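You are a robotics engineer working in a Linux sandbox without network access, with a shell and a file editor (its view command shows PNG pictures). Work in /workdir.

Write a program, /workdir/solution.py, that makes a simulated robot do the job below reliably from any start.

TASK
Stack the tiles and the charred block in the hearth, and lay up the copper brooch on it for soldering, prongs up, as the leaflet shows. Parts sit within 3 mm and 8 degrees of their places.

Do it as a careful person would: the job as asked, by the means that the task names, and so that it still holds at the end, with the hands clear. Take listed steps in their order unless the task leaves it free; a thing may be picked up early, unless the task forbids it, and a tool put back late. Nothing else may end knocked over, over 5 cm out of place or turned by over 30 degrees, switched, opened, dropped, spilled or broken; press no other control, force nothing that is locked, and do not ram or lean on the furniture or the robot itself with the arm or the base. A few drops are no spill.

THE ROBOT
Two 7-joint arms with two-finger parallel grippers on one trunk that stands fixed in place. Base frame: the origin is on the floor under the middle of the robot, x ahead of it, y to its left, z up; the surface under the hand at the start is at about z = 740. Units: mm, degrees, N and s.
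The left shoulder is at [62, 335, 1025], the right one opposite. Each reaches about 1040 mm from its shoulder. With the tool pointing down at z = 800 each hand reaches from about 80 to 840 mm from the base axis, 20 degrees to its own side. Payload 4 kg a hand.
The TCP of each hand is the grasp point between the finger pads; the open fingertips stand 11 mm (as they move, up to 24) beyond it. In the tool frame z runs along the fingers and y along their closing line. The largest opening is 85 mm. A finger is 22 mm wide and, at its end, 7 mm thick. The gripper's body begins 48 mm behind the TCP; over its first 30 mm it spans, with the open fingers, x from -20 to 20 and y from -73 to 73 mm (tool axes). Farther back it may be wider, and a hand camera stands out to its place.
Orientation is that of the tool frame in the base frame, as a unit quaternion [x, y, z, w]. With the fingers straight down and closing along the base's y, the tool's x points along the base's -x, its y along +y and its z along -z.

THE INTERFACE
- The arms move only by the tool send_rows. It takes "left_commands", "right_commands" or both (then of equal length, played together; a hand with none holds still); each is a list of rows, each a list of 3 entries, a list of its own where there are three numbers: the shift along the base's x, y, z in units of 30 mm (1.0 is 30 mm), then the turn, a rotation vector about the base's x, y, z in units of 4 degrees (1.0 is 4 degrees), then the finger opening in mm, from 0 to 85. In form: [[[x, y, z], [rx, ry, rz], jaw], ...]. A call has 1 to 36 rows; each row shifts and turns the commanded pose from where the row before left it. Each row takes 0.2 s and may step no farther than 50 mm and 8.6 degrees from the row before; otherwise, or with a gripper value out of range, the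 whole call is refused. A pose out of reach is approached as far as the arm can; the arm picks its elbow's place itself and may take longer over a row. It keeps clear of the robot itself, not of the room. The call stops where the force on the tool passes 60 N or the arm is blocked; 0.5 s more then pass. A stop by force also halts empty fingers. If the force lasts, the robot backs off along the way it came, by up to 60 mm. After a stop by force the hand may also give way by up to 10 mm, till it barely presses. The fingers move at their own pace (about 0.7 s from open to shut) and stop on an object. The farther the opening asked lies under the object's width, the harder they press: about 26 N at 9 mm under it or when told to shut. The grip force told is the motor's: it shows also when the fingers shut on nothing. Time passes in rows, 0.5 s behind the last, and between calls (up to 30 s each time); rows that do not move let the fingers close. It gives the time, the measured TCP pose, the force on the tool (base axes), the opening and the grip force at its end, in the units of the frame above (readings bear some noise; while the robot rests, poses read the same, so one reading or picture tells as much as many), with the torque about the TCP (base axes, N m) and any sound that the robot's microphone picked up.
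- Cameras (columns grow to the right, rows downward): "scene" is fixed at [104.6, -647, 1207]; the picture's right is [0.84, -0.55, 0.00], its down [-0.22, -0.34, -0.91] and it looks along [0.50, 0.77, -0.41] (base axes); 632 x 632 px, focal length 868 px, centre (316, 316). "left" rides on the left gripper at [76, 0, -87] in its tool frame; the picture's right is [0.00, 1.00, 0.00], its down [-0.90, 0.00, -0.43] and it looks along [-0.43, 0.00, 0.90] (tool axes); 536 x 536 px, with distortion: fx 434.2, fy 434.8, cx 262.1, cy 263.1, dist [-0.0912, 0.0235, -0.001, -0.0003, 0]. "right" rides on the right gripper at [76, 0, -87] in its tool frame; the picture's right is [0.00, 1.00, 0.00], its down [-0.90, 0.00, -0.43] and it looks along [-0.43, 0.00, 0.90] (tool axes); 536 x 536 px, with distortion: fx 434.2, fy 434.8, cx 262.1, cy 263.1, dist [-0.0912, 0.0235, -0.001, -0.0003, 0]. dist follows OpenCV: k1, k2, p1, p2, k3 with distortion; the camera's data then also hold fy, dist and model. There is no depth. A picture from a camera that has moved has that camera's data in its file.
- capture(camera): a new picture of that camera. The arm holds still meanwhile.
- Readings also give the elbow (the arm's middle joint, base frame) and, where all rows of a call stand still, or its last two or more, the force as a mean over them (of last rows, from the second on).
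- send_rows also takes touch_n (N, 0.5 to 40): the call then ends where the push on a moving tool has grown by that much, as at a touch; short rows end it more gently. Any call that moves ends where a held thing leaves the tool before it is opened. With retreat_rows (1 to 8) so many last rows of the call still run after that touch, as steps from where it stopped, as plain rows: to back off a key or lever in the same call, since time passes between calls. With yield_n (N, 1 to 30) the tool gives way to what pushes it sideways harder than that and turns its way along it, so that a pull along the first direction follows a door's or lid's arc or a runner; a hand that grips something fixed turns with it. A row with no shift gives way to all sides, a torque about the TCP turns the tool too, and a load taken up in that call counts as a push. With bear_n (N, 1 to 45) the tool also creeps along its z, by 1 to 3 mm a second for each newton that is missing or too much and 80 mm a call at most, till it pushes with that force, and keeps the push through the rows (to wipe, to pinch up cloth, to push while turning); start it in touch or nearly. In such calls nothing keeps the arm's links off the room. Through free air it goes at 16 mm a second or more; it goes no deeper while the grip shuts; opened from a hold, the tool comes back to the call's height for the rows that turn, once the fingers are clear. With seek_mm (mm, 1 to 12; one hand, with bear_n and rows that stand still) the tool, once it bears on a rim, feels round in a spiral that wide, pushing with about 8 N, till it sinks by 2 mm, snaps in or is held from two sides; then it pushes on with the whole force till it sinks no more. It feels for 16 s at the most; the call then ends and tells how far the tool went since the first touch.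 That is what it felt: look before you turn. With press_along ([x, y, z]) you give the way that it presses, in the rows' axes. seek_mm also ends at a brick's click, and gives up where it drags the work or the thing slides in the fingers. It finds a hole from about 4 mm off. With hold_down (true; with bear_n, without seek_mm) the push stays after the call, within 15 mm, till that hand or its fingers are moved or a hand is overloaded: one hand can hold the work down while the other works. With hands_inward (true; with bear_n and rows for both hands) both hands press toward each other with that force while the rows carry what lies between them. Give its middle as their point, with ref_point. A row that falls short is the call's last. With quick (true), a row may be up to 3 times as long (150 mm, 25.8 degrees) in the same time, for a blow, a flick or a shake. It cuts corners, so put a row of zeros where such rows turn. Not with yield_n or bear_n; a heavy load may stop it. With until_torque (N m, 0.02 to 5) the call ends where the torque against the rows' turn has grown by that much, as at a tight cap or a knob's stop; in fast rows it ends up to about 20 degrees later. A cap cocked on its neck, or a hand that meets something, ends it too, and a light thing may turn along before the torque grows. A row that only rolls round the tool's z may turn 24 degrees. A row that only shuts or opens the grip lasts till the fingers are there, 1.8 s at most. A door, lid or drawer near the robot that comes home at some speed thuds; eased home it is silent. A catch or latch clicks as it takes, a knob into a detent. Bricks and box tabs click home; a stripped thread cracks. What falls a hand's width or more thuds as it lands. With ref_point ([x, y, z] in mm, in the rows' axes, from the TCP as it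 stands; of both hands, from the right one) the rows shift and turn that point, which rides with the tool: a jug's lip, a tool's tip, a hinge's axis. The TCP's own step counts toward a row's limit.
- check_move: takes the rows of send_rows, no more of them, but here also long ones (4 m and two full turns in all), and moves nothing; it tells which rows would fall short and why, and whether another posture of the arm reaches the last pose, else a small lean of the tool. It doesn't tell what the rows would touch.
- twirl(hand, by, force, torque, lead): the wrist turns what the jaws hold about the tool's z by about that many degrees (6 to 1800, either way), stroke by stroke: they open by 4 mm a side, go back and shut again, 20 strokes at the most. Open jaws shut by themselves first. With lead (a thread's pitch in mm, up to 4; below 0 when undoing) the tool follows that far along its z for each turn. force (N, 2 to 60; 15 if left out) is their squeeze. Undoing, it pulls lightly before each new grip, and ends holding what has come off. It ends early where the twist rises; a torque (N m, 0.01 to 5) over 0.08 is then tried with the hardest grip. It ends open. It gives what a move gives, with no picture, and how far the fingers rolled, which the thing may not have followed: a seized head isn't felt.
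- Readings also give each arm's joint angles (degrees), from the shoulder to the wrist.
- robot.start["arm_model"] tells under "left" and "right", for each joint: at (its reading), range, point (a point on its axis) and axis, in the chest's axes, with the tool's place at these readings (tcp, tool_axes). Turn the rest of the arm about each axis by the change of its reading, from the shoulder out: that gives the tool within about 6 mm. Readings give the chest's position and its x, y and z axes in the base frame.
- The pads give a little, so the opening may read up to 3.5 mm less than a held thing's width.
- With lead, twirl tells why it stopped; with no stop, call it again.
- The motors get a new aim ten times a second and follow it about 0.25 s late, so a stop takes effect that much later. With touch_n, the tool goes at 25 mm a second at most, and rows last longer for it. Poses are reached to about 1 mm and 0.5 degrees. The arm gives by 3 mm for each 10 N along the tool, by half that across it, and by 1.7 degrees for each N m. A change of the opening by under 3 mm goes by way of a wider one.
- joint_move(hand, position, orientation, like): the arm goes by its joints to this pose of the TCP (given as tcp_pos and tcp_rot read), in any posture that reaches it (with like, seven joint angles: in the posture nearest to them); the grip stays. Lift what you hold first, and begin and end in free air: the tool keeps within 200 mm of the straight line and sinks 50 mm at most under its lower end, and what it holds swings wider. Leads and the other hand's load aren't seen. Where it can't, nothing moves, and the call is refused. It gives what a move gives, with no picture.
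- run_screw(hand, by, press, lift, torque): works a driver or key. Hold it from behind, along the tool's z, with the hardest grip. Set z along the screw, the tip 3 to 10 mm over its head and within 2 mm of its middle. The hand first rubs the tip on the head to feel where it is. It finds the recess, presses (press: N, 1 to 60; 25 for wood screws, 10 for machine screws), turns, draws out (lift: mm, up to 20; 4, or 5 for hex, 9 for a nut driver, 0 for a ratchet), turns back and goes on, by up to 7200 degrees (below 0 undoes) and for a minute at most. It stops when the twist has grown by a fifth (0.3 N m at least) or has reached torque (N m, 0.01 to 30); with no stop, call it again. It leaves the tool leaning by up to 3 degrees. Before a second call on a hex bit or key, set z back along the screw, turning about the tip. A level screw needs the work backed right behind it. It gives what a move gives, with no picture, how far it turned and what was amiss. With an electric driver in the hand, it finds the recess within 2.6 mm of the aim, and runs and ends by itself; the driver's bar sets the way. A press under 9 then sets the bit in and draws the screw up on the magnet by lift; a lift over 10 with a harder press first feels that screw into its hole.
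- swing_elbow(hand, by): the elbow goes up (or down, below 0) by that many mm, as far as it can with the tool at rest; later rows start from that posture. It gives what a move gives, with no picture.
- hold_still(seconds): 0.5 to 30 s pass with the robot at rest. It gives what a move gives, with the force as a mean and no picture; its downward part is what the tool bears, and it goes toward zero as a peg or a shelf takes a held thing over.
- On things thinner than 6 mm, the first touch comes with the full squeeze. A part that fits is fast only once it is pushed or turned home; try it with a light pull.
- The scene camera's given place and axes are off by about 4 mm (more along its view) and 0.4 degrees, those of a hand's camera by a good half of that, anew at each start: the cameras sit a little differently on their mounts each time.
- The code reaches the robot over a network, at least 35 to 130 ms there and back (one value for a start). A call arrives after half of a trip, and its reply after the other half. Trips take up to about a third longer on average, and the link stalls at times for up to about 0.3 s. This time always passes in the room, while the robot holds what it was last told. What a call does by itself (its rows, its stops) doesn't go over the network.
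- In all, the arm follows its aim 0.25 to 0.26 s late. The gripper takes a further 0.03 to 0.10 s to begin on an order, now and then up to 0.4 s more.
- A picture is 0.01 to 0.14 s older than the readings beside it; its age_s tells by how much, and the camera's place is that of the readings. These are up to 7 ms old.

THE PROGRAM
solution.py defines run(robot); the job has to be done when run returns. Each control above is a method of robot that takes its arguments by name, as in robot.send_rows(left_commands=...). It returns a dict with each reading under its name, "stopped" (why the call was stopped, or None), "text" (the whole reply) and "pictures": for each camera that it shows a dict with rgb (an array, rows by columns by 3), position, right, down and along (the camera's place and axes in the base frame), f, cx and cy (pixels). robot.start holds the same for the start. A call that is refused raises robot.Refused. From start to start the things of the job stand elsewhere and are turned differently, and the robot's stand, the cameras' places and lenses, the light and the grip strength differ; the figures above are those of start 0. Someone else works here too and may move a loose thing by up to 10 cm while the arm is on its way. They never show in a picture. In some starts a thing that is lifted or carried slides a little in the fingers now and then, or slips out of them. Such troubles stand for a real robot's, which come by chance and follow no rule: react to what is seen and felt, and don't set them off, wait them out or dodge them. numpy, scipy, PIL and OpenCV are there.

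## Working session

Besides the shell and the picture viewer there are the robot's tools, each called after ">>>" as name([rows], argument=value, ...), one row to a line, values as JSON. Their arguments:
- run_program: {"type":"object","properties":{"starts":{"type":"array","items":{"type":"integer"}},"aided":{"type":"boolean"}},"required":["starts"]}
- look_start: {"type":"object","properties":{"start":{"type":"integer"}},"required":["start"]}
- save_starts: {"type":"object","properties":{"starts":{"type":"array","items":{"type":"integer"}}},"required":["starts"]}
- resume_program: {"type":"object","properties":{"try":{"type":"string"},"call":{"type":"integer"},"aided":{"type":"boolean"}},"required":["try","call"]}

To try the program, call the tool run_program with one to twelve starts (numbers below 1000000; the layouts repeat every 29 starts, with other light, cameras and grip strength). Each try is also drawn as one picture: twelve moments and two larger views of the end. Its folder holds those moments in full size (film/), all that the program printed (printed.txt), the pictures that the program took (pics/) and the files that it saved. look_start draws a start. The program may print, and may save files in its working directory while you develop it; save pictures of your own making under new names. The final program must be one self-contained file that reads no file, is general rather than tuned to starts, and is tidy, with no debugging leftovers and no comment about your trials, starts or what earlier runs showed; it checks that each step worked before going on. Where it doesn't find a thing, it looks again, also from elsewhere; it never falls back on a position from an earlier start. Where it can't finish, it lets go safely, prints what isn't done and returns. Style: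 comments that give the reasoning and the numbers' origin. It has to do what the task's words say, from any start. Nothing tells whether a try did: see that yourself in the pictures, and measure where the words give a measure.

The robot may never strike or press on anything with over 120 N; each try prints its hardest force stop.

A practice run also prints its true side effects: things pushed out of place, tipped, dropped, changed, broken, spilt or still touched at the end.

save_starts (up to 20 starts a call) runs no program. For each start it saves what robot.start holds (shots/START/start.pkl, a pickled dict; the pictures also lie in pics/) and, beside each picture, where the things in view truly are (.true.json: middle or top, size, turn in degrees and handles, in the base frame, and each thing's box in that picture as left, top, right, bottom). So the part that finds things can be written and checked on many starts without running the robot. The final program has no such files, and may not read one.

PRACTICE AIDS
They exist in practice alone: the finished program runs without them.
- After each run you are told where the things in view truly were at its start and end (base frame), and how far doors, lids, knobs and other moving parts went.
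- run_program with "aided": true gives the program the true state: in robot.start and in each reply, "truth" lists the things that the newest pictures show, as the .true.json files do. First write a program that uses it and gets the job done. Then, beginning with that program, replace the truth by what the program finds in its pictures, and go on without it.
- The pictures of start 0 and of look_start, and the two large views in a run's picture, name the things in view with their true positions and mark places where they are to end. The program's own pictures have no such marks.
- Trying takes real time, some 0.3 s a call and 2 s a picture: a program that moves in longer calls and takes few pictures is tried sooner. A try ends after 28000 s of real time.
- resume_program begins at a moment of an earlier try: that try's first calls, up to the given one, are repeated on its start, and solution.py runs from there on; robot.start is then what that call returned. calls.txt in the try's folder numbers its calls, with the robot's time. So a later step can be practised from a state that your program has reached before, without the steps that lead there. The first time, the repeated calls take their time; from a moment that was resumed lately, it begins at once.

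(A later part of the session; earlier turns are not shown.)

```bash
cd /workdir && cat src/e_job.py
```

```text
# ---------------------------------------------------------------------------- holds and seats

Fitting = collections.namedtuple("Fitting", [
    "parent", "seats",  # what the part goes onto, and its poses on that
    "width",            # across the fingers, which close along the part's y
    "tips",             # how high over the part's underside the fingertips clear the seat's rim
    "gap",              # the room for each finger to open in, at the seat
    "lean",             # how far the hand may lean there and still have enough of the part
    "rim",              # how high above the seat the part catches if it misses
    "play"])            # how far it may be off and still go in

# A way to pick a part: its frame is turned about its z, the hold is the tool's pose in that frame.
Way = collections.namedtuple("Way", "cost arm turn hold skew")


def turned(seats, turns=(0, 180)):
    return [seat @ pose(yaw=turn) for seat in seats for turn in turns]


# On the ring the fingers close along the radius, where the neighbours leave room; on the plate
# they take the middle collar across the pins' line.
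RING_SEATS = [shifted(seat, z=PLATE_FLOOR) for seat in turned(RING, (90,))]
FITTINGS = {
    TILE: Fitting(HEARTH, turned(pose(x, 0, HEARTH_FLOOR, 90) for x in POCKETS),
                  width=49.6, tips=7.0, gap=3.0, lean=15, rim=4.0, play=1.2),
    BLOCK: Fitting(HEARTH, turned([pose(z=HEARTH_FLOOR + 15)]),
                   width=57.6, tips=8.0, gap=6.0, lean=20, rim=7.5, play=1.0),
    PLATE: Fitting(BLOCK, turned([pose(z=23)]),
                   width=21.2, tips=3.8, gap=1.7, lean=15, rim=8.0, play=0.8),
    TUBE: Fitting(PLATE, turned(RING_SEATS[0::2]),
                  width=12.5, tips=6.7, gap=2.2, lean=15, rim=4.0, play=0.6),
    SMALL: Fitting(PLATE, turned(RING_SEATS[1::2]),
                   width=12.0, tips=6.7, gap=2.2, lean=20, rim=4.0, play=0.6),
    LARGE: Fitting(PLATE, turned([pose(z=PLATE_FLOOR)], range(0, 360, 90)),
                   width=18.0, tips=12.0, gap=2.0, lean=20, rim=8.0, play=0.6),
}
STEPS = [TILE] * 2 + [BLOCK, PLATE] + [TUBE] * 4 + [SMALL] * 4 + [LARGE]  # the leaflet's order
PAD = 11.0  # half a finger's width
LEAFLET_MARGIN = 14  # the chart draws a leaflet this much too wide: room to be tried by touch
# Scores are near 1 for a thing that is there and under 0.35 by chance. Between the fingers or
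# before other copper, a part shows fewer of its edges.
CLEAR, DIM = 0.6, 0.45


def grasp(shape, pitch=0.0):
    """The hold on an upright part, leaning by `pitch` about the closing line."""
    fitting = FITTINGS[shape]
    # A leaning pad's lower corner must clear the seat's rim; else just the table or the plate.
    corner = fitting.tips if abs(pitch) <= fitting.lean else 1.8 + PLATE_FLOOR * (shape is PLATE)
    height = max(fitting.tips, corner + PAD * abs(np.sin(np.radians(pitch))))
    return pose(z=height, pitch=pitch) @ DOWN @ pose(z=-fingertip(fitting.width))


def opening(shape, skew=0.0):
    """The opening with which the fingers go down beside a loose part."""
    fitting, angle = FITTINGS[shape], np.radians(abs(skew))
    room = fitting.gap if shape is PLATE else 4.5
    return fitting.width / np.cos(angle) + 2 * PAD * np.tan(angle) + 2 * room


def upward(T):
    """That axis of the pose which points up the most."""
    axis = T[:3, abs(T[2, :3]).argmax()]
    return axis * np.sign(axis[2])


def settled(shape, T, level):
    """How a part that is let go in this pose comes to rest on a level face."""
    swing = np.cross(upward(T), (0, 0, 1))
    T = T.copy()
    T[:3, :3] = Rotation.from_rotvec(swing / np.sinc(np.arcsin(norm(swing)) / np.pi)).apply(
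        T[:3, :3].T).T
    return shifted(T, z=level - apply(T, shape.rims[:, :3])[:, 2].min())


def sliding(T):
    """The spread, in its own axes, of a thing that can only slide and turn on a level face."""
    vertical = abs(T[2, :3]) > 0.7
    return np.r_[np.where(vertical, 0.15, 3), np.where(vertical, 5, 0.1)]


FREE = np.repeat((4.0, 5.0), 3)  # the spread of a thing that leans on others


def fallen(thing):
    return thing.shape in SETTINGS and tilt(thing.T) > 30


def standing_poses(shape):
    return [pose(yaw=turn) for turn in ([0] if shape is TUBE else np.arange(0, 90, 7.5))]


def fallen_poses(shape):
    """A setting on its side or on its head, over the point under its middle."""
    lying = pose(z=shape.half[0], pitch=90) @ pose(z=-shape.height / 2)
    poses = [pose(yaw=turn) @ lying for turn in np.arange(0, 180 if shape is TUBE else 360, 7.5)]
    if shape is not TUBE:
        poses += [T @ pose(z=shape.height, pitch=180) for T in standing_poses(shape)]
    return poses


def attitudes(shape):
    """How a dropped part may lie, in steps of the 3 mm over which a blurred edge draws a corner."""
    if shape in SETTINGS:
        return [pose(yaw=yaw, pitch=pitch) @ pose(yaw=spin)
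                for pitch in range(0, 91 if shape is TUBE else 181, 15)
                for yaw in spaced(0, 360, 15 / (np.sin(np.radians(pitch)) + 1e-3))
                for spin in range(0, shape.period, 15)]
    spans = {TILE: ((14, 9), (24, 9), (48, 9)), BLOCK: ((12, 11), (16, 9), (40, 9)),
             PLATE: ((42, 15), (32, 9), (32, 9))}[shape]  # yaw, pitch, roll: the most, how many
    return [pose(0, 0, 0, *angles) for angles in itertools.product(
        *(np.linspace(-most, most, count) for most, count in spans))]


def middle(thing):
    return apply(thing.T, np.array([0, 0, (thing.shape or SMALL).height / 2]))


# ---------------------------------------------------------------------------- the job

class Job:
    def __init__(self, robot):
        self.arms = [Arm(robot, "left"), Arm(robot, "right")]
        self.refused = robot.Refused
        self.busy = None   # the arm that is out over the table
        self.loose = []    # the parts that are not yet in place
        self.stack = []    # the hearth and the parts that are in place
        self.ground = np.zeros(GRID.shape[:2], np.float32)  # the heights of all else
        self.table = TABLE
        self.overview = None  # the arm, its pose and its view of the hearth after the last step

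    def placed(self, shape):
        return [thing for thing in self.stack if thing.shape is shape]

    def undone(self):
        """The leaflet's steps that are still to do."""
        steps = list(STEPS)
        for thing in self.stack[1:]:
            steps.remove(thing.shape)
        return steps

    def others(self, *but):
        """The known things that may stand in a camera's way."""
        return [thing for thing in self.stack + self.loose if thing.measured and thing not in but]

    def heights(self, margin, but=None, trim=0):
        """The heights of all but one thing, widened by a margin; the ground's first trimmed."""
        things = [thing for thing in self.stack + self.loose if thing is not but]
        return grown(relief(grown(self.ground, -trim), things), margin)

    # ------------------------------------------------------------------ moving about

    def travel(self, arm, goal):
        """Takes the hand to the goal, once the other hand is out of the way."""
        if self.busy not in (None, arm):
            self.travel(self.busy, pose(380, 430 * self.busy.side, TABLE + 340, 60 * self.busy.side) @ DOWN)
        self.busy = arm
        # An arm that fell short may get there once its elbow is raised, else from a fresh posture.
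        for attempt in range(3):
            if attempt == 2 or arm.flipped():
                self.unwind(arm)
            if self.fly(arm, goal):
                return
            note('SHORT', arm.tool[:3, 3], goal[:3, 3], offset(arm.tool, goal), arm.reading[arm.name + "_joint angles"])
        raise Trouble(f"the {arm.name} arm fell short of its goal")

    def fly(self, arm, goal):
        """Moves the hand over all that stands on the way; tells whether it got there."""
        points = np.vstack([hand_points(round(arm.width)), hand_points(round(arm.jaw))])
        if arm.held:
            points = np.vstack([points, apply(arm.grip, arm.held.shape.rims[:, :3])])
        # Any loose thing may have been moved, so the way leads over the tallest (31 mm) anywhere.
        heights = np.maximum(self.heights(16, arm.held), 28)
        path = [arm.tool] + arm.between(arm.tool, goal, 25, arm.winding(goal))
        path = [shifted(T, y=-arm.beyond(T)) for T in path[:-1]] + [goal]
        lifts = np.array([max(0, 9 - clearance(apply(T, points), heights)) for T in path])
        steps = np.arange(len(path))
        lifts = (lifts - 18 * abs(steps[:, None] - steps)).max(1)  # ramps, not steps
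        stopped = arm.move(*(shifted(T, z=lift) for T, lift in zip(path, lifts)),
                           step=32 if arm.held else 45)
        if not stopped and lifts[-1] > 0.5 and apart(arm.tool, goal) < 10:
            stopped = arm.move(goal, step=5, touch_n=3)
        if stopped:
            note('STOP', arm.tool[:3, 3], goal[:3, 3], arm.width, arm.reading[arm.name + '_contact_force'])
            raise Trouble(f"the {arm.name} hand was {stopped.split(';')[0]}")
        return norm(offset(arm.tool, goal)) < 10

    def unwind(self, arm):
        """Brings the joints back to the usual posture, where 200 mm all around the hand are free."""
        free = pose(420, 200 * arm.side, TABLE + 300, 60 * arm.side) @ DOWN
        arm.move(shifted(arm.tool, z=40), shifted(arm.tool, *free[:3, 3] - arm.tool[:3, 3]))
        note('UNWIND', arm.tool[:3, 3], arm.reading[arm.name + "_joint angles"])
        arm.straighten(free)
        note('unwound', arm.tool[:3, 3], arm.reading[arm.name + "_joint angles"])

    def viewpoints(self, point, distance, pitches=(0, -10, -20, 45, 55)):
        """Each arm's tool poses whose camera looks at the point, as (arm, pose).

        The usual pitches put the camera 20 to 45 degrees off the vertical.
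        """
        heights, found = self.heights(16), []
        for farther in (1, 1.35, 1.8):  # a leaflet may be in the hand's way
            for arm, pitch, yaw in itertools.product(self.arms, pitches, range(0, 360, 15)):
                turn = pose(yaw=yaw, pitch=pitch) @ DOWN
                camera = turn @ arm.mount
                T = shifted(turn, *point - farther * distance * camera[:3, 2] - camera[:3, 3])
                if arm.reaches(T) and clearance(apply(T, hand_points(OPEN)), heights) > 20:
                    found.append((arm, T))
            if found:
                return found
        raise OutOfReach("neither camera can be brought near enough")

    def effort(self, arm, T):
        """A rough cost of going there, in mm of travel."""
        return (apart(arm.tool, T) + abs(arm.winding(T))
                + 3 * tilt(T @ DOWN) + 300 * (self.busy not in (None, arm)))

    def look_from(self, arm, T):
        arm.jaw = OPEN
        self.travel(arm, T)
        return arm.look()

    def look_at(self, point, distance, unlike=()):
        """A picture of the point from the handiest side, or from another than in these views."""
        def cost(arm, T):
            along = (T @ arm.mount)[:3, 2]
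            return self.effort(arm, T) - 1500 * min(
                [0.6] + [norm(along - view.T[:3, 2]) for view in unlike])

        choices = self.viewpoints(point, distance)
        return self.look_from(*min(choices, key=lambda choice: cost(*choice)))

    # ------------------------------------------------------------------ finding things

    def survey(self, failures):
        """Charts the table from 320 mm up, over the leaflet's top; each time from elsewhere."""
        change, stray = self.stray() if self.overview else (0, None)
        views, aside = [], (0, 45, -30)[failures % 3]
        for arm in sorted(self.arms, key=lambda arm: arm is not self.busy):
            for x, y, yaw in ((430, 110, 5), (600, 110, 10), (600, 330, 35), (430, 330, 35)):
                views.append(self.look_from(arm, pose(x, (y + aside) * arm.side, TABLE + 320,
                                                      (yaw + aside / 6) * arm.side) @ DOWN))
        # Light and shade alone change the view by up to 0.2. A change that has twice led nowhere
        # may be no part, so it is once left out.
        strays = [stray] * (change > 0.25 and failures != 3)
        wanted = [shape for shape in self.undone()[len(strays):] if shape not in SETTINGS]
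        found, self.ground, wall = chart(views, wanted + [HEARTH] * (not self.stack),
                                         self.stack + strays)
        self.arms[0].wall = max(wall, 480)  # the hand has just been that far
        note('wall', wall)
        self.stack += [thing for thing in found if thing.shape is HEARTH]
        self.loose = [thing for thing in found if thing.shape is not HEARTH]
        # Copper on copper shows less: if a part is missing, a fainter change is worth a look.
        missing = len(self.loose) < len(self.undone()) and change > 0.12 and failures != 3
        self.loose += [stray] if missing else strays
        if not self.stack:
            raise Trouble("the hearth was not found")
        note('survey', len(self.loose), len(self.undone()), [((t.shape.name[:5] if t.shape else '?'), *t.T[:2, 3].round().astype(int).tolist()) for t in found])

    def stray(self):
        """How much the view of the hearth has changed, and the part if it has dropped there."""
        arm, T, before, loose = self.overview
        view, shape = self.look_from(arm, T), self.undone()[0]
        levels = self.table + relief(np.zeros_like(self.ground), self.stack)
        points = np.dstack([GRID, levels + shape.height / 2])
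        change = sample(view.changes(before, self.stack[-1].T[:3, 3]), view.project(points))
        # Nothing is known of what is out of view, nor of where the part was taken from.
        change *= ~grown(loose | ~view.shows(points.reshape(-1, 3)).reshape(loose.shape), 8)
        near = cv2.GaussianBlur(change, (0, 0), shape.half[1] / 2 / CELL)
        over = near * footprint(HEARTH, self.stack[0].T, GRID, 6)
        # A large part is outlined where its shadow ends, a setting by its strongest change.
        changed = near >= 0.8 * over.max() if shape in SETTINGS else grown(grown(change > 0.2, 4), -4)
        piece = max(blobs(changed), key=lambda piece: over[piece].max(), default=None)
        if piece is None:
            return 0, None
        xy, sides, yaw = cv2.minAreaRect(GRID[piece].astype(np.float32))
        T = pose(*xy, np.median(levels[piece]), yaw + 90 * (sides[0] < sides[1]))
        note('stray', view, shape, T, over.max(), np.array(sides))
        return float(over.max()), Thing(shape, T, propped=True)

    def look_around(self, arm, point):
        """Pictures of the point from as different sides as the arm can reach."""
        poses, views = [], []
        for distance in (290, 200, 270, 190):
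            choices = [T for whose, T in self.viewpoints(point, distance) if whose is arm]
            if choices:
                poses.append(max(choices, key=lambda T: min(
< truncated lines 290-570 >
...remeasure(arm.look(), part, 5, spread, (-2, -1, 0, 1, 2), DIM if fallen(part) else CLEAR):
                raise Trouble(f"the {shape.name} is no longer where it was")
            goal = part.T @ hold
            stopped = arm.move(shifted(goal, *shape.height * upward(part.T)), goal, step=2, touch_n=2)
            note('at depth', offset(goal, arm.tool), bool(stopped))
            if not stopped:
                break
            if arm.tool[2, 3] < goal[2, 3] + 1.5:  # the fingertips met what the part rests on
                arm.move(shifted(arm.tool, z=1.2))
                break
        else:
            raise Trouble(f"the fingers touch something on their way down to the {shape.name}")
        arm.set_jaw(fitting.width - 9)
        note('closed', arm.width, arm.reading[arm.name + '_grip_force'], arm.reading[arm.name + '_contact_force'])
        # The pads give, so that the opening reads up to 3.5 mm less than the part's width.
        if not -4.5 < arm.width - fitting.width < 2 + arm.opened - opening(shape):
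            raise Trouble(f"the fingers shut to {arm.width:.1f} mm on the {shape.name}")
        view = arm.look()
        # The pads have centred the part, and turned it into line as far as friction lets them.
        aimed = arm.tool @ inv(way.hold)
        part.T = nudged(aimed, offset(aimed, part.T) * (1, 0, 1, 0, 1, 0))
        spread = np.maximum(0.6 * spread, 0.25)
        turns = range(min(0, -way.skew) - 1, max(0, -way.skew) + 2)
        if not self.remeasure(view, part, 4 + abs(way.skew) / 3, spread, turns):
            raise Trouble(f"the {shape.name} does not show between the fingers")
        arm.held, arm.grip = part, inv(arm.tool) @ part.T

    def check_grip(self, arm, view):
        """Measures the held part anew; tells whether it has stayed put between the pads."""
        part, others = arm.held, self.others(arm.held)
        expected = part.T = arm.tool @ arm.grip
        guesses = [expected @ pose(pitch=pitch) for pitch in range(-12, 13, 3)]
        score, T = 0, expected
        for _, T in scan([view], part.shape, guesses, 5, others, axes=expected[:3, 1:3].T)[:1]:
            score, T, _ = fit([view], part.shape, T, (0.3, 0.3, 0.5, 0.5, 3, 1), others, expected)
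        note('grip', view, part.shape, T, score, offset(expected, T), arm.width)
        if score < DIM:
            return False
        part.T, arm.grip = T, inv(arm.tool) @ T
        # A slide along the camera's line of sight does not show, so a part that slid is set down.
        return norm(offset(expected, T) / (1, 1, 1, 3, 3, 3)) < 2

    def lower(self, arm, place, beyond):
        """Lowers the held part onto the place till it touches; gives how high above it that is."""
        above = (arm.tool @ arm.grip)[2, 3] - place[2, 3]
        goal = place @ inv(arm.grip)
        # Rows of 0.6 mm keep the push to a few N in the 0.25 s that a stop takes.
        stopped = arm.move(shifted(goal, z=above - 1.2), shifted(goal, z=-beyond),
                           step=0.6, touch_n=1.5)
        note('lowered', offset(place, arm.tool @ arm.grip), arm.reading[arm.name + '_contact_force'], stopped and stopped[:16])
        if not arm.holds():
            raise Trouble(f"the {arm.held.shape.name} slipped from the fingers")
        return (arm.tool @ arm.grip)[2, 3] - place[2, 3]

    def let_go(self, arm, jaw):
        part = arm.held
        part.T = arm.tool @ arm.grip
        arm.set_jaw(jaw)
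        arm.held = None
        arm.move(shifted(arm.tool, z=4), shifted(arm.tool, z=part.shape.height + 12), step=8)

    def set_down(self, arm, attitude=np.eye(4)):
        """Puts the held part on the table, where it will be measured anew."""
        part, place = arm.held, self.spot(arm, attitude)
        note('SET DOWN', place[:3, 3])
        self.travel(arm, shifted(place, z=38) @ inv(arm.grip))
        self.check_grip(arm, arm.look())
        arm.move(shifted(place, z=10) @ inv(arm.grip), step=4, touch_n=2)
        self.lower(arm, place, beyond=8)
        self.let_go(arm, arm.opened)
        part.T = pose(*middle(part)[:2], self.table, heading(part.T))
        part.shape = None if part.shape in SETTINGS else part.shape
        part.measured = part.propped = False
        self.identify([arm.look()], part)

    def seat(self, arm, seat):
        """Brings the held part into the seat and leaves it there."""
        part, fitting = arm.held, FITTINGS[arm.held.shape]
        parent = self.placed(fitting.parent)[0]
        note('SEAT', part.shape.name, arm.name)
        self.travel(arm, shifted(parent.T @ seat, z=fitting.rim + 24) @ inv(arm.grip))
        for misses in range(10):  # the arm scatters by as much as the seat has play
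            # After two misses the measuring may be at fault too, so the aim goes round the middle.
            aside = fitting.play * (misses > 1) * pose(yaw=137 * misses)[:3, 0]
            aim = self.line_up(arm, parent, shifted(seat, *aside))
            if self.lower(arm, aim, beyond=2.5) < fitting.rim / 2 - 0.6:
                break
            arm.move(shifted(arm.tool, z=3.5), step=2)
        else:
            raise Trouble(f"the {part.shape.name} did not go into its seat")
        self.let_go(arm, fitting.width + 2 * fitting.gap)
        self.loose.remove(part)
        self.stack.append(part)
        part.T, part.seat = parent.T @ seat, seat
        self.review()

    def line_up(self, arm, parent, seat):
        """Steers the held part to just over the seat's rim; gives where to aim it."""
        part, fitting = arm.held, FITTINGS[arm.held.shape]
        for look in itertools.count():
            view = arm.look()
            if not self.check_grip(arm, view):
                raise Trouble(f"the {part.shape.name} has moved in the fingers")
            if not self.remeasure(view, parent, 2, (1.5, 1.5, 0.3, 0.15, 0.15, 1)):
                raise Trouble(f"the {parent.shape.name} does not show")
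            place = parent.T @ seat
            miss = offset(place, part.T)
            note('miss', miss)
            # The arm overshoots small corrections, so only 0.6 of each is asked for.
            aim = nudged(place, np.clip(0.4 * miss, -0.4, 0.4) * (1, 1, 0, 1, 1, 1))
            if look == 4 or (miss[2] < fitting.rim + 7 and norm(miss[:2]) < fitting.play):
                return aim
            # It also ignores steps under 0.7 mm, so each correction comes with one in height.
            height = fitting.rim + (2.5 if miss[2] > fitting.rim + 3.3 else 4)
            arm.move(shifted(aim, z=height) @ inv(arm.grip), step=3, touch_n=2)

    def in_seat(self, view, part):
        """Whether the picture shows the part within the 3 mm and 8 degrees that the task allows."""
        place = part.T = self.placed(FITTINGS[part.shape].parent)[0].T @ part.seat
        shows = self.remeasure(view, part, 2, (1, 1, 0.3, 0.3, 0.3, 3), (-3, -1.5, 0, 1.5, 3))
        return shows and apart(place, part.T) < 3 and abs(offset(place, part.T)[5]) < 8

    def review(self):
        """Checks the work, and keeps a view from straight above in case a part drops on it."""
        point = np.r_[self.stack[0].T[:2, 3], self.stack[-1].T[2, 3]]
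        close, views = bool(self.placed(PLATE)), []
        # From straight above an empty collar looks like a setting, so these views are slanted.
        doubts = [part for part in self.stack[1:]
                  if part.shape in SETTINGS or part.shape is self.stack[-1].shape]
        while doubts and len(views) < 3:
            views.append(self.look_at(point, 175 if close else 260, views))
            doubts = [part for part in doubts if not self.in_seat(views[-1], part)]
        note('REVIEW', len(views))
        if doubts:
            self.stack = [part for part in self.stack if part not in doubts]
            raise Trouble(f"the {doubts[0].shape.name} does not sit in its place")
        # The camera leans by 25 degrees on its mount, so a hand that leans as much looks down.
        arm, T = min(self.viewpoints(point, 215 if close else 350, (25, 15, 5)),
                     key=lambda choice: self.effort(*choice) - 20 * tilt(choice[1] @ DOWN))
        loose = relief(np.zeros_like(self.ground), self.loose) > 0
        self.overview = arm, T, self.look_from(arm, T), loose

    def rescue(self, part):
        """Pinches a setting that allows no better hold, and takes it to a free place."""
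        shape = part.shape
        jaw = round(2 * norm([shape.half[0], shape.height / 2])) + 6  # its diagonal, and the error
        choices = self.pinches(part, jaw, 0) or self.pinches(part, jaw, LEAFLET_MARGIN)
        if not choices:
            self.drag(part)
            raise Trouble(f"no hold fitted the {shape.name}")
        _, arm, T = min(choices, key=lambda choice: choice[0])
        note('RESCUE', shape.name, part.measured, middle(part), 'yaw lean', heading(T @ DOWN), tilt(T @ DOWN), apply(inv(T @ pose(z=fingertip(jaw))), middle(part)))
        arm.jaw = arm.opened = jaw
        self.travel(arm, shifted(T, z=shape.height + 10))
        if arm.move(T, step=1.5, touch_n=2):
            if arm.tool[2, 3] > T[2, 3] + 3:
                raise Trouble(f"the fingers touch something on their way down to the {shape.name}")
            arm.move(shifted(arm.tool, z=1.2))
        arm.set_jaw(FITTINGS[shape].width - 9)
        note('closed', arm.width, offset(T, arm.tool))
        if arm.width < FITTINGS[shape].width - 4:
            raise Trouble(f"the fingers shut to {arm.width:.1f} mm on the {shape.name}")
        arm.held, arm.grip = part, inv(arm.tool) @ part.T
        self.set_down(arm, inv(pose(*middle(part))) @ part.T)

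    def drag(self, part):
        """Presses the shut fingers on a setting and draws it 20 mm into the open, if they fit."""
        heights, hand, choices = self.heights(2, part), hand_points(0), []
        crowding = cv2.GaussianBlur(heights, (0, 0), 15 / CELL)
        outline = apply(part.T, part.shape.rims[:, :3])
        crown = outline[outline[:, 2] > outline[:, 2].max() - 1]
        pulls = [20 * pose(yaw=turn)[:3, 0] for turn in range(0, 360, 30)]
        for point, yaw, lean, x, y in itertools.product(
                crown[::1 + len(crown) // 8], range(0, 360, 30), (0, -15, 15), (-8, 0, 8), (-4, 0, 4)):
            T = pose(*point, yaw, lean) @ DOWN @ pose(x, y, -fingertip(0))
            if clearance(apply(T, hand), heights) < 1:
                continue
            for arm, pull in itertools.product(self.arms, pulls):
                swept = np.vstack([apply(T, hand) + share * pull for share in (0.3, 0.6, 1)])
                if (arm.reaches(T, lift=35) and arm.reaches(shifted(T, *pull))
                        and clearance(swept, heights) > 1):
                    room = clearance(middle(part)[None] + pull, crowding)
                    choices.append((np.hypot(x, y) / 4 + abs(lean) / 10 - room, arm, T, pull))
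        if choices:
            _, arm, T, pull = min(choices, key=lambda choice: choice[0])
            note('DRAG', middle(part), arm.name, (T @ pose(z=fingertip(0)))[:3, 3], heading(T @ DOWN), tilt(T @ DOWN), pull)
            arm.jaw = 0
            self.travel(arm, shifted(T, z=12))
            arm.move(shifted(T, z=-4), step=1, touch_n=1.5)
            arm.move(shifted(arm.tool, *pull), step=4, bear_n=3)
            note('dragged', arm.tool[:3, 3], arm.reading[arm.name + '_contact_force'])
            arm.move(shifted(arm.tool, z=40), step=10)

    def handle(self, part):
        """Takes the part to its seat, or else to where that can be done."""
        if tilt(part.T) < 5 and (route := self.route(part)):
            way, seat = route
            self.pick(part, way)
            self.seat(way.arm, seat)
            return
        choices = self.rightings(part) if fallen(part) else [
            (way, np.eye(4)) for way in self.ferries(part)]
        if choices:
            way, attitude = choices[0]
            self.pick(part, way)
            self.set_down(way.arm, attitude)
        elif part.shape in SETTINGS:
            self.rescue(part)
        else:
            raise OutOfReach(f"neither hand can get at the {part.shape.name}")

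    def advance(self, shape):
        """One move toward the next step of the leaflet; what has dropped on the work goes first."""
        for stray in [thing for thing in self.loose if thing.propped and not thing.measured]:
            self.inspect(stray)
            if stray.measured:
                return self.handle(stray)
            if shape not in SETTINGS:
                raise Trouble(f"it does not show how the dropped {shape.name} lies")
            # It leans on something, so its middle is about half its width above what is under it.
            stray.T = shifted(stray.T, z=shape.half[0] - shape.height / 2)
            return self.rescue(stray)
        for part in self.find(shape):
            with contextlib.suppress(OutOfReach):  # taking another first may make room
                return self.handle(part)
        raise Trouble(f"no {shape.name} was found within reach")

    def withdraw(self):
        """Leaves nothing in the fingers and lifts the hand clear."""
        arm = self.busy
        if arm is None:
            return
        if arm.holds():
            with contextlib.suppress(Trouble):
                self.set_down(arm)
        if arm.holds():  # for want of a free place, it goes straight down till it touches
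            height = (arm.tool @ arm.grip)[2, 3] - self.table
            arm.move(shifted(arm.tool, z=-height - 5), step=1.5, touch_n=2)
        arm.held = None
        arm.set_jaw(max(arm.jaw, arm.width + 6))
        arm.move(shifted(arm.tool, z=50), step=15)

    def step(self):
        """Does the leaflet's next step."""
        steps = self.undone()
        for _ in range(8):  # a part may first need setting upright, or passing to the other hand
            self.advance(steps[0])
            if self.undone() != steps:
                return
        raise Trouble(f"the {steps[0].name} cannot be brought to its seat")

    def work(self):
        """Goes through the steps. After any trouble all is charted anew, up to five times a step."""
        failures, charted = 0, False
        while self.undone() and failures < 5:
            try:
                if not charted:
                    self.survey(failures)
                    charted = True
                if not self.stack[0].measured:
                    self.calibrate()
                    self.review()
                self.step()
                failures = 0
            except (Trouble, self.refused) as trouble:
                note('TROUBLE', str(trouble))
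                print(f"Looking again, since {trouble}.")
                failures, charted = failures + 1, False
            if not charted or not self.undone():
                self.withdraw()
        if self.undone():
            print("Not done:", ", ".join(shape.name for shape in self.undone()))


def run(robot):
    Job(robot).work()
```

```bash
cd /workdir && sed -n 286,575p src/e_job.py
```

```text
        for distance in (290, 200, 270, 190):
            choices = [T for whose, T in self.viewpoints(point, distance) if whose is arm]
            if choices:
                poses.append(max(choices, key=lambda T: min(
                    (norm(T[:3, :3] - U[:3, :3]) for U in poses), default=-self.effort(arm, T))))
                views.append(self.look_from(arm, poses[-1]))
        return views

    def calibrate(self):
        """Finds the hearth's exact pose together with how each camera really sits."""
        hearth = self.stack[0]
        self.arms[0].askew = self.arms[1].askew = np.zeros(6)
        taken = [(k, view, view.T) for k in (1, 0)
                 for view in self.look_around(self.arms[k], hearth.T[:3, 3])]
        x = np.r_[np.zeros(12), hearth.T[:3, 3], heading(hearth.T)]

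        def camera(x, k, given):
            return nudged(given, x[6 * k:6 * k + 6])

        def misfit(x):
            # The task gives the mounts' errors: about 2.5 mm and 0.25 degrees.
            return np.concatenate(
                [scale @ offset(seen, inv(camera(x, k, given))
                                @ (view.fingers.T if shape is PADS else pose(*x[12:])))
                 for k, view, given, shape, seen, scale in sightings]
                + [x[:12] / np.tile(np.repeat((2.5, 0.25), 3), 2), [x[14] - TABLE]])

        # The pads fix the near range, where the grasps take place. They come first, since the
        # hearth's many parallel edges are easily taken for one another.
        for shapes in ([PADS], [PADS, HEARTH], [PADS, HEARTH]):
            sightings = []
            for (k, view, given), shape in itertools.product(taken, shapes):
                view.T = camera(x, k, given)
                if shape is PADS:
                    guesses = [view.fingers.T @ pose(z=z) for z in range(-8, 9)]
                    best = scan([view], PADS, guesses, 6, axes=view.fingers.T[:3, :2].T)
                    spread, floor = (3, 3, 3, 0.2, 0.2, 0.2), (0.5, 0.2, 0.8, 2, 2, 1)
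                else:
                    guesses = [pose(*x[12:]) @ pose(yaw=turn) for turn in np.arange(-4, 4.1, 0.8)]
                    best = scan([view], HEARTH, guesses, 10)
                    spread, floor = (4, 4, 4, 1, 1, 2), (0.2, 0.2, 0.4, 0.2, 0.2, 0.05)
                score, T, weight = fit([view], shape, best[0][1], spread) if best else (0, 0, 0)
                note('calib', view, shape, T, score)
                if score > CLEAR:
                    sightings.append((k, view, given, shape, inv(view.T) @ T, root(weight, floor)))
            x = least_squares(misfit, x, loss="soft_l1", f_scale=2.0).x
            note('calibrated', x, 'rms', np.sqrt(np.mean(misfit(x) ** 2)).round(2))
        if sum(sighting[3] is HEARTH for sighting in sightings) < 3:
            self.stack = []
            raise Trouble("the hearth could not be measured")
        self.arms[0].askew, self.arms[1].askew = x[:6], x[6:12]
        hearth.T, hearth.measured, self.table = pose(*x[12:]), True, x[14]

    def tumbled(self, views, thing):
        """Fits of a part that may lean on other things, as (score, pose)."""
        shape, others, rough = thing.shape, self.others(thing), [view.blurred() for view in views]
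        heights, guesses = self.heights(0, thing), []
        for attitude in attitudes(shape):
            T = thing.T @ attitude @ pose(z=-shape.height / 2)
            guesses.append(shifted(T, z=-clearance(apply(T, shape.rims[:, :3]), heights)))
        best = scan(rough, shape, guesses, 6 if shape in SETTINGS else 11, others, np.eye(3))
        return [fit(views, shape, fit(rough, shape, T, FREE, others)[1], FREE, others)[:2]
                for _, T in best[:12]]

    def identify(self, views, thing):
        """Tells a charted thing's kind and exact pose from close pictures, if it can."""
        others = self.others(thing)
        origin = pose(*thing.T[:2, 3], thing.T[2, 3] if thing.propped else self.table, heading(thing.T))

        def matches(shape, poses):
            # The chart is good to about a tenth of a thing's length.
            best = scan(views, shape, [origin @ T for T in poses], max(8, shape.half[0] / 4.5), others)
            return [(*fit(views, shape, T, FREE if thing.propped else sliding(T), others)[:2],
                     shape, thing.propped) for _, T in best[:2]]

        if thing.propped and len(views) < 3:  # from one side, a tilt is easily taken for a shift
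            return False
        if thing.shape in (TILE, BLOCK, PLATE):
            turns = range(0, 90, 2) if thing.shape is PLATE else np.arange(-9, 9.1, 0.75)
            found = matches(thing.shape, [pose(yaw=turn) for turn in turns])
        else:
            kinds = [thing.shape] if thing.shape else SETTINGS
            found = [match for shape in kinds for match in matches(shape, standing_poses(shape))]
            if all(match[0] < 0.95 for match in found):
                found += [match for shape in kinds for match in matches(shape, fallen_poses(shape))]
        if thing.shape and len(views) == 3 and all(match[0] < 0.85 for match in found):
            # With three more freedoms any fit scores a little higher.
            found += [(score - 0.05, T, thing.shape, True) for score, T in self.tumbled(views, thing)]
        score, T, shape, propped = max(found, key=lambda match: match[0], default=(0,) * 4)
        note('identify', views[-1], shape, T, score, len(views), [(f[2].name[:3], round(float(f[0]), 2)) for f in found][::2], 'TILT %.0f' % tilt(T) if shape and tilt(T) > 1 else '', 'PROPPED' * propped)
        # A wrong kind or attitude can look good from one side, but not from three.
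        if score < (0.85, 0.75, CLEAR)[len(views) - 1]:
            return False
        if shape is PLATE and not propped:  # only its two holes tell one quarter turn from the next
            holes = scan(views, PIN_HOLES, turned([T], (0, 90)), 0.4, [Thing(PLATE, T)])
            note('holes', [round(float(h[0]), 2) for h in holes])
            if not holes or holes[0][0] < CLEAR:
                return False
            T = T @ pose(yaw=offset(T, holes[0][1])[5])
        thing.shape, thing.T, thing.measured, thing.propped = shape, T, True, propped
        return True

    def inspect(self, thing):
        """Takes close looks at a charted thing, and at the settings that show beside it."""
        views = []
        while not thing.measured and len(views) < 3:
            view = self.look_at(middle(thing), 230 if thing.shape in (TILE, BLOCK) else 160, views)
            views.append(view)
            self.identify(views, thing)
        for other in [other for other in self.loose if other.shape is None and thing.measured]:
            around = other.T[:3, 3] + 25 * np.r_[np.eye(3), -np.eye(3)[:2]]
            if footprint(thing.shape, pose(*middle(thing), heading(thing.T)), other.T[:2, 3],
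                         5 if thing.shape in SETTINGS else 15):
                self.loose.remove(other)  # the chart took a piece of this part for a setting
            elif (norm(other.T[:3, 3] - view.T[:3, 3]) < 210
                  and view.shows(around, self.others()).all()):
                self.identify([view], other)

    def find(self, shape):
        """The loose parts of this kind, the nearest to the hearth first; inspects as it goes."""
        offered = []
        while True:
            left = [thing for thing in self.loose if thing not in offered
                    and (thing.shape is shape or (thing.shape is None and shape in SETTINGS))]
            if not left:
                return
            thing = min(left, key=lambda t: (not t.measured, apart(t.T, self.stack[0].T)))
            if thing.measured:
                offered.append(thing)
                yield thing
                continue
            with contextlib.suppress(OutOfReach):
                self.inspect(thing)
            if not thing.measured:  # whatever it is, it stays in the way
                self.loose.remove(thing)
                self.ground = relief(self.ground, [thing])

    def remeasure(self, view, thing, reach, spread, turns=(0,), least=DIM):
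        """Fits a known thing anew; tells whether it is still about there."""
        others, score, T = self.others(thing), 0, thing.T
        guesses = [nudged(thing.T, np.r_[0, 0, 0, turn * thing.T[2, :3]]) for turn in turns]
        for _, T in scan([view], thing.shape, guesses, reach, others, pull=0.03)[:1]:
            score, T, _ = fit([view], thing.shape, T, spread, others, prior=thing.T)
        note('remeasure', view, thing.shape, T, score, offset(thing.T, T))
        if score > least:
            thing.T = T
        return score > least

    # ------------------------------------------------------------------ planning

    def ways(self, part, holds, turns=None, skews=(0,), trim=0):
        """The ways to pick the part with one of these holds, the easiest first."""
        shape, found = part.shape, []
        near, wide = self.heights(3, part, trim), self.heights(10, part)
        for turn, hold, skew in itertools.product(
                turns or range(0, 360, shape.period), holds, skews):
            T = part.T @ pose(yaw=turn + skew) @ hold
            arms = [arm for arm in self.arms if arm.reaches(T, lift=35)]
            if not arms:
                continue
            points = apply(T, hand_points(round(opening(shape, skew))))
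            if skew:  # the fingers turn the part into line as they close
                points = np.vstack([points, apply(part.T @ pose(z=1, yaw=skew), shape.rims[:, :3])])
            if clearance(points, near) > 0:
                cost = (12 * tilt(T @ DOWN) + 20 * abs(skew) + 5 * abs(hold[0, 3])
                        + 20 * hold[2, 3]
                        + 300 * (clearance(points, wide) < 0))
                found += [Way(cost + 0.3 * self.effort(arm, T), arm, turn, hold, skew)
                          for arm in arms]
        return sorted(found, key=lambda way: way.cost)

    def seats(self, arm, shape, grip):
        """The free seats that the arm reaches with this grip, as poses on their parent."""
        fitting, ground = FITTINGS[shape], grown(self.ground, 8)
        parent, found = self.placed(fitting.parent)[0], []
        for seat in fitting.seats:
            T = parent.T @ seat @ inv(grip)
            if (all(apart(parent.T @ seat, thing.T) > 10 for thing in self.placed(shape))
                    and arm.reaches(T, lift=35)
                    and clearance(apply(T, hand_points(round(fitting.width))), ground) > 5):
                found.append(seat)
        return sorted(found, key=lambda seat: self.effort(arm, parent.T @ seat @ inv(grip)))

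    def route(self, part):
        """A way to pick the part, and a seat that the arm reaches with that hold; else None."""
        lean = FITTINGS[part.shape].lean
        for way in self.ways(part, [grasp(part.shape, pitch) for pitch in range(-lean, lean + 1, 5)]):
            for seat in self.seats(way.arm, part.shape, inv(way.hold)):
                return way, seat
        return None

    def ferries(self, part):
        """The ways to pick an awkward part: a leaning hand reaches farther, if need be askew."""
        shape, long = part.shape, part.shape in (TILE, BLOCK)
        holds = [grasp(shape, pitch) for pitch in range(-50, 56, 5)]
        if long:  # its middle may lie right beside something, its edge on the hearth's floor
            holds += [pose(x * shape.half[0], 0, z) @ grasp(shape, pitch) for pitch in (-25, 0, 25)
                      for x in np.linspace(-1, 1, 9) for z in (0, 2, 3.8)]
        turns = range(0, 360, 90) if shape is PLATE else None  # each side of its collar
        skews = (-10, 10, -20, 20, -28, 28) * long
        return (self.ways(part, holds, turns) or self.ways(part, holds, turns, skews)
                or self.ways(part, holds, turns, (0, *skews), LEAFLET_MARGIN))

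    def rightings(self, part):
        """Ways to pick a fallen setting, with its attitude after a swing about the closing line.

        The hand leans by over 30 degrees before and after; the part tips the last 15 by itself.
        """
        shape, found = part.shape, []
        reserve = middle(part)[2] - apply(part.T, shape.rims[:, :3])[:, 2].min() - 1.8
        for turn, lean in itertools.product(range(0, 360, 90), (-35, -28, 40, 45, 50)):
            T = part.T @ pose(yaw=turn)
            frame = pose(*middle(part), np.degrees(np.arctan2(-T[0, 1], T[1, 1])))
            attitude = pose(pitch=-75 * np.sign(lean)) @ inv(frame) @ T
            rise = abs(attitude[2, 2]) if shape is TUBE else attitude[2, 2] - T[2, 2]
            if abs(T[2, 1]) > 0.2 or rise < 0.5:
                continue
            # The part's middle lies 1.5 mm within the pads' end, as far from their lower corner
            # as the table allows: then their other corner hangs least low after the swing.
            angle = np.radians(lean)
            inward = min(PAD, (reserve - 1.5 * np.cos(angle)) / abs(np.sin(angle)))
            hold = inv(T) @ frame @ pose(pitch=lean) @ DOWN @ pose(
                np.sign(lean) * (PAD - inward), 0, 1.5 - fingertip(FITTINGS[shape].width))
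            found += [(way.cost - 15 * lean, way, attitude)
                      for way in self.ways(part, [hold], [turn])]
        return [choice[1:] for choice in sorted(found, key=lambda choice: choice[0])]

    def pinches(self, part, jaw, trim):
        """The ways to pinch a setting anyhow, as (cost, arm, tool pose)."""
        heights, found = self.heights(2, part, trim), []
        # The fingers must close over all that is known, so that they can only take this part.
        hand = np.vstack([hand_points(width) for width in (jaw, jaw // 2 + 3, 6)])
        for yaw, lean, aside, depth in itertools.product(
                range(0, 360, 15), (0, -20, 20, -35, 35, 50), (0, -4, 4, -8, 8), (3, 1, -1, -3)):
            T = pose(*middle(part), yaw, lean) @ DOWN @ pose(aside, 0, depth - fingertip(jaw))
            # A hold across two faces is steadier than one across two corners.
            across = np.ptp(apply(part.T, part.shape.rims[:, :3]) @ T[:3, 1]) * part.measured
            cost = 8 * abs(lean) + 12 * abs(aside) - 70 * depth + 40 * across
            arms = [arm for arm in self.arms if arm.reaches(T, lift=35)]
            if arms and clearance(apply(T, hand), heights) > 1.5:
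                found += [(cost + 0.2 * self.effort(arm, T), arm, T) for arm in arms]
        return found

    def spots(self, arm, attitude):
        """Free places on the table for the held part, near to both the hand and the hearth."""
        part, hearth = arm.held, self.stack[0].T
        near = self.heights(10, part)
        room = CELL * cv2.distanceTransform((near == 0).astype(np.uint8), cv2.DIST_L2, 5)
        free = (room > norm(part.shape.half) + 15) & (GRID[..., 0] > 390)  # the table's front
        hand = apply(inv(arm.grip), hand_points(round(arm.opened)))
        low = apply(attitude, np.vstack([hand, part.shape.rims[:, :3]]))[:, 2].min()
        facing = heading(arm.tool @ arm.grip @ inv(attitude))
        for xy in sorted(GRID[::14, ::14][free[::14, ::14]], key=lambda xy: (
                norm(xy - arm.tool[:2, 3]) + 1.2 * norm(xy - hearth[:2, 3])))[:120]:
            for turn in sorted(range(-180, 180, 30), key=abs):
                place = pose(*xy, self.table - low, facing + turn) @ attitude
                T = place @ inv(arm.grip)
                if arm.reaches(T, lift=40) and clearance(apply(place, hand), near) > -2:
                    yield place

    def spot(self, arm, attitude):
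        """A free place from which, if that can be had, a hand takes the part straight on."""
        part, places = arm.held, []
        for place in self.spots(arm, attitude):
            if sum(apart(place, other) < 1 for other in places) < 3 or fallen(part):
                places.append(place)
                part.T = settled(part.shape, place, self.table)
                if self.rightings(part) if fallen(part) else self.route(part):
                    return place
        if not places:
            raise Trouble(f"there is no room to set the {part.shape.name} down")
        return places[0]

    # ------------------------------------------------------------------ handling

    def pick(self, part, way):
        arm, shape, fitting = way.arm, part.shape, FITTINGS[part.shape]
        part.T = part.T @ pose(yaw=way.turn)  # it looks the same so, and lies as the hold wants
        hold = pose(yaw=way.skew) @ way.hold
        note('PICK', shape.name, arm.name, part.T[:2, 3], way.turn, 'lean %.0f' % tilt(part.T @ hold @ DOWN), way.skew)
        arm.jaw = arm.opened = opening(shape, way.skew)
        spread = FREE if part.propped else sliding(part.T)
        for _ in range(3):
            self.travel(arm, shifted(part.T @ hold, *(shape.height + 6) * upward(part.T)))
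            if not self.remeasure(arm.look(), part, 5, spread, (-2, -1, 0, 1, 2), DIM if fallen(part) else CLEAR):
                raise Trouble(f"the {shape.name} is no longer where it was")
            goal = part.T @ hold
            stopped = arm.move(shifted(goal, *shape.height * upward(part.T)), goal, step=2, touch_n=2)
            note('at depth', offset(goal, arm.tool), bool(stopped))
            if not stopped:
```

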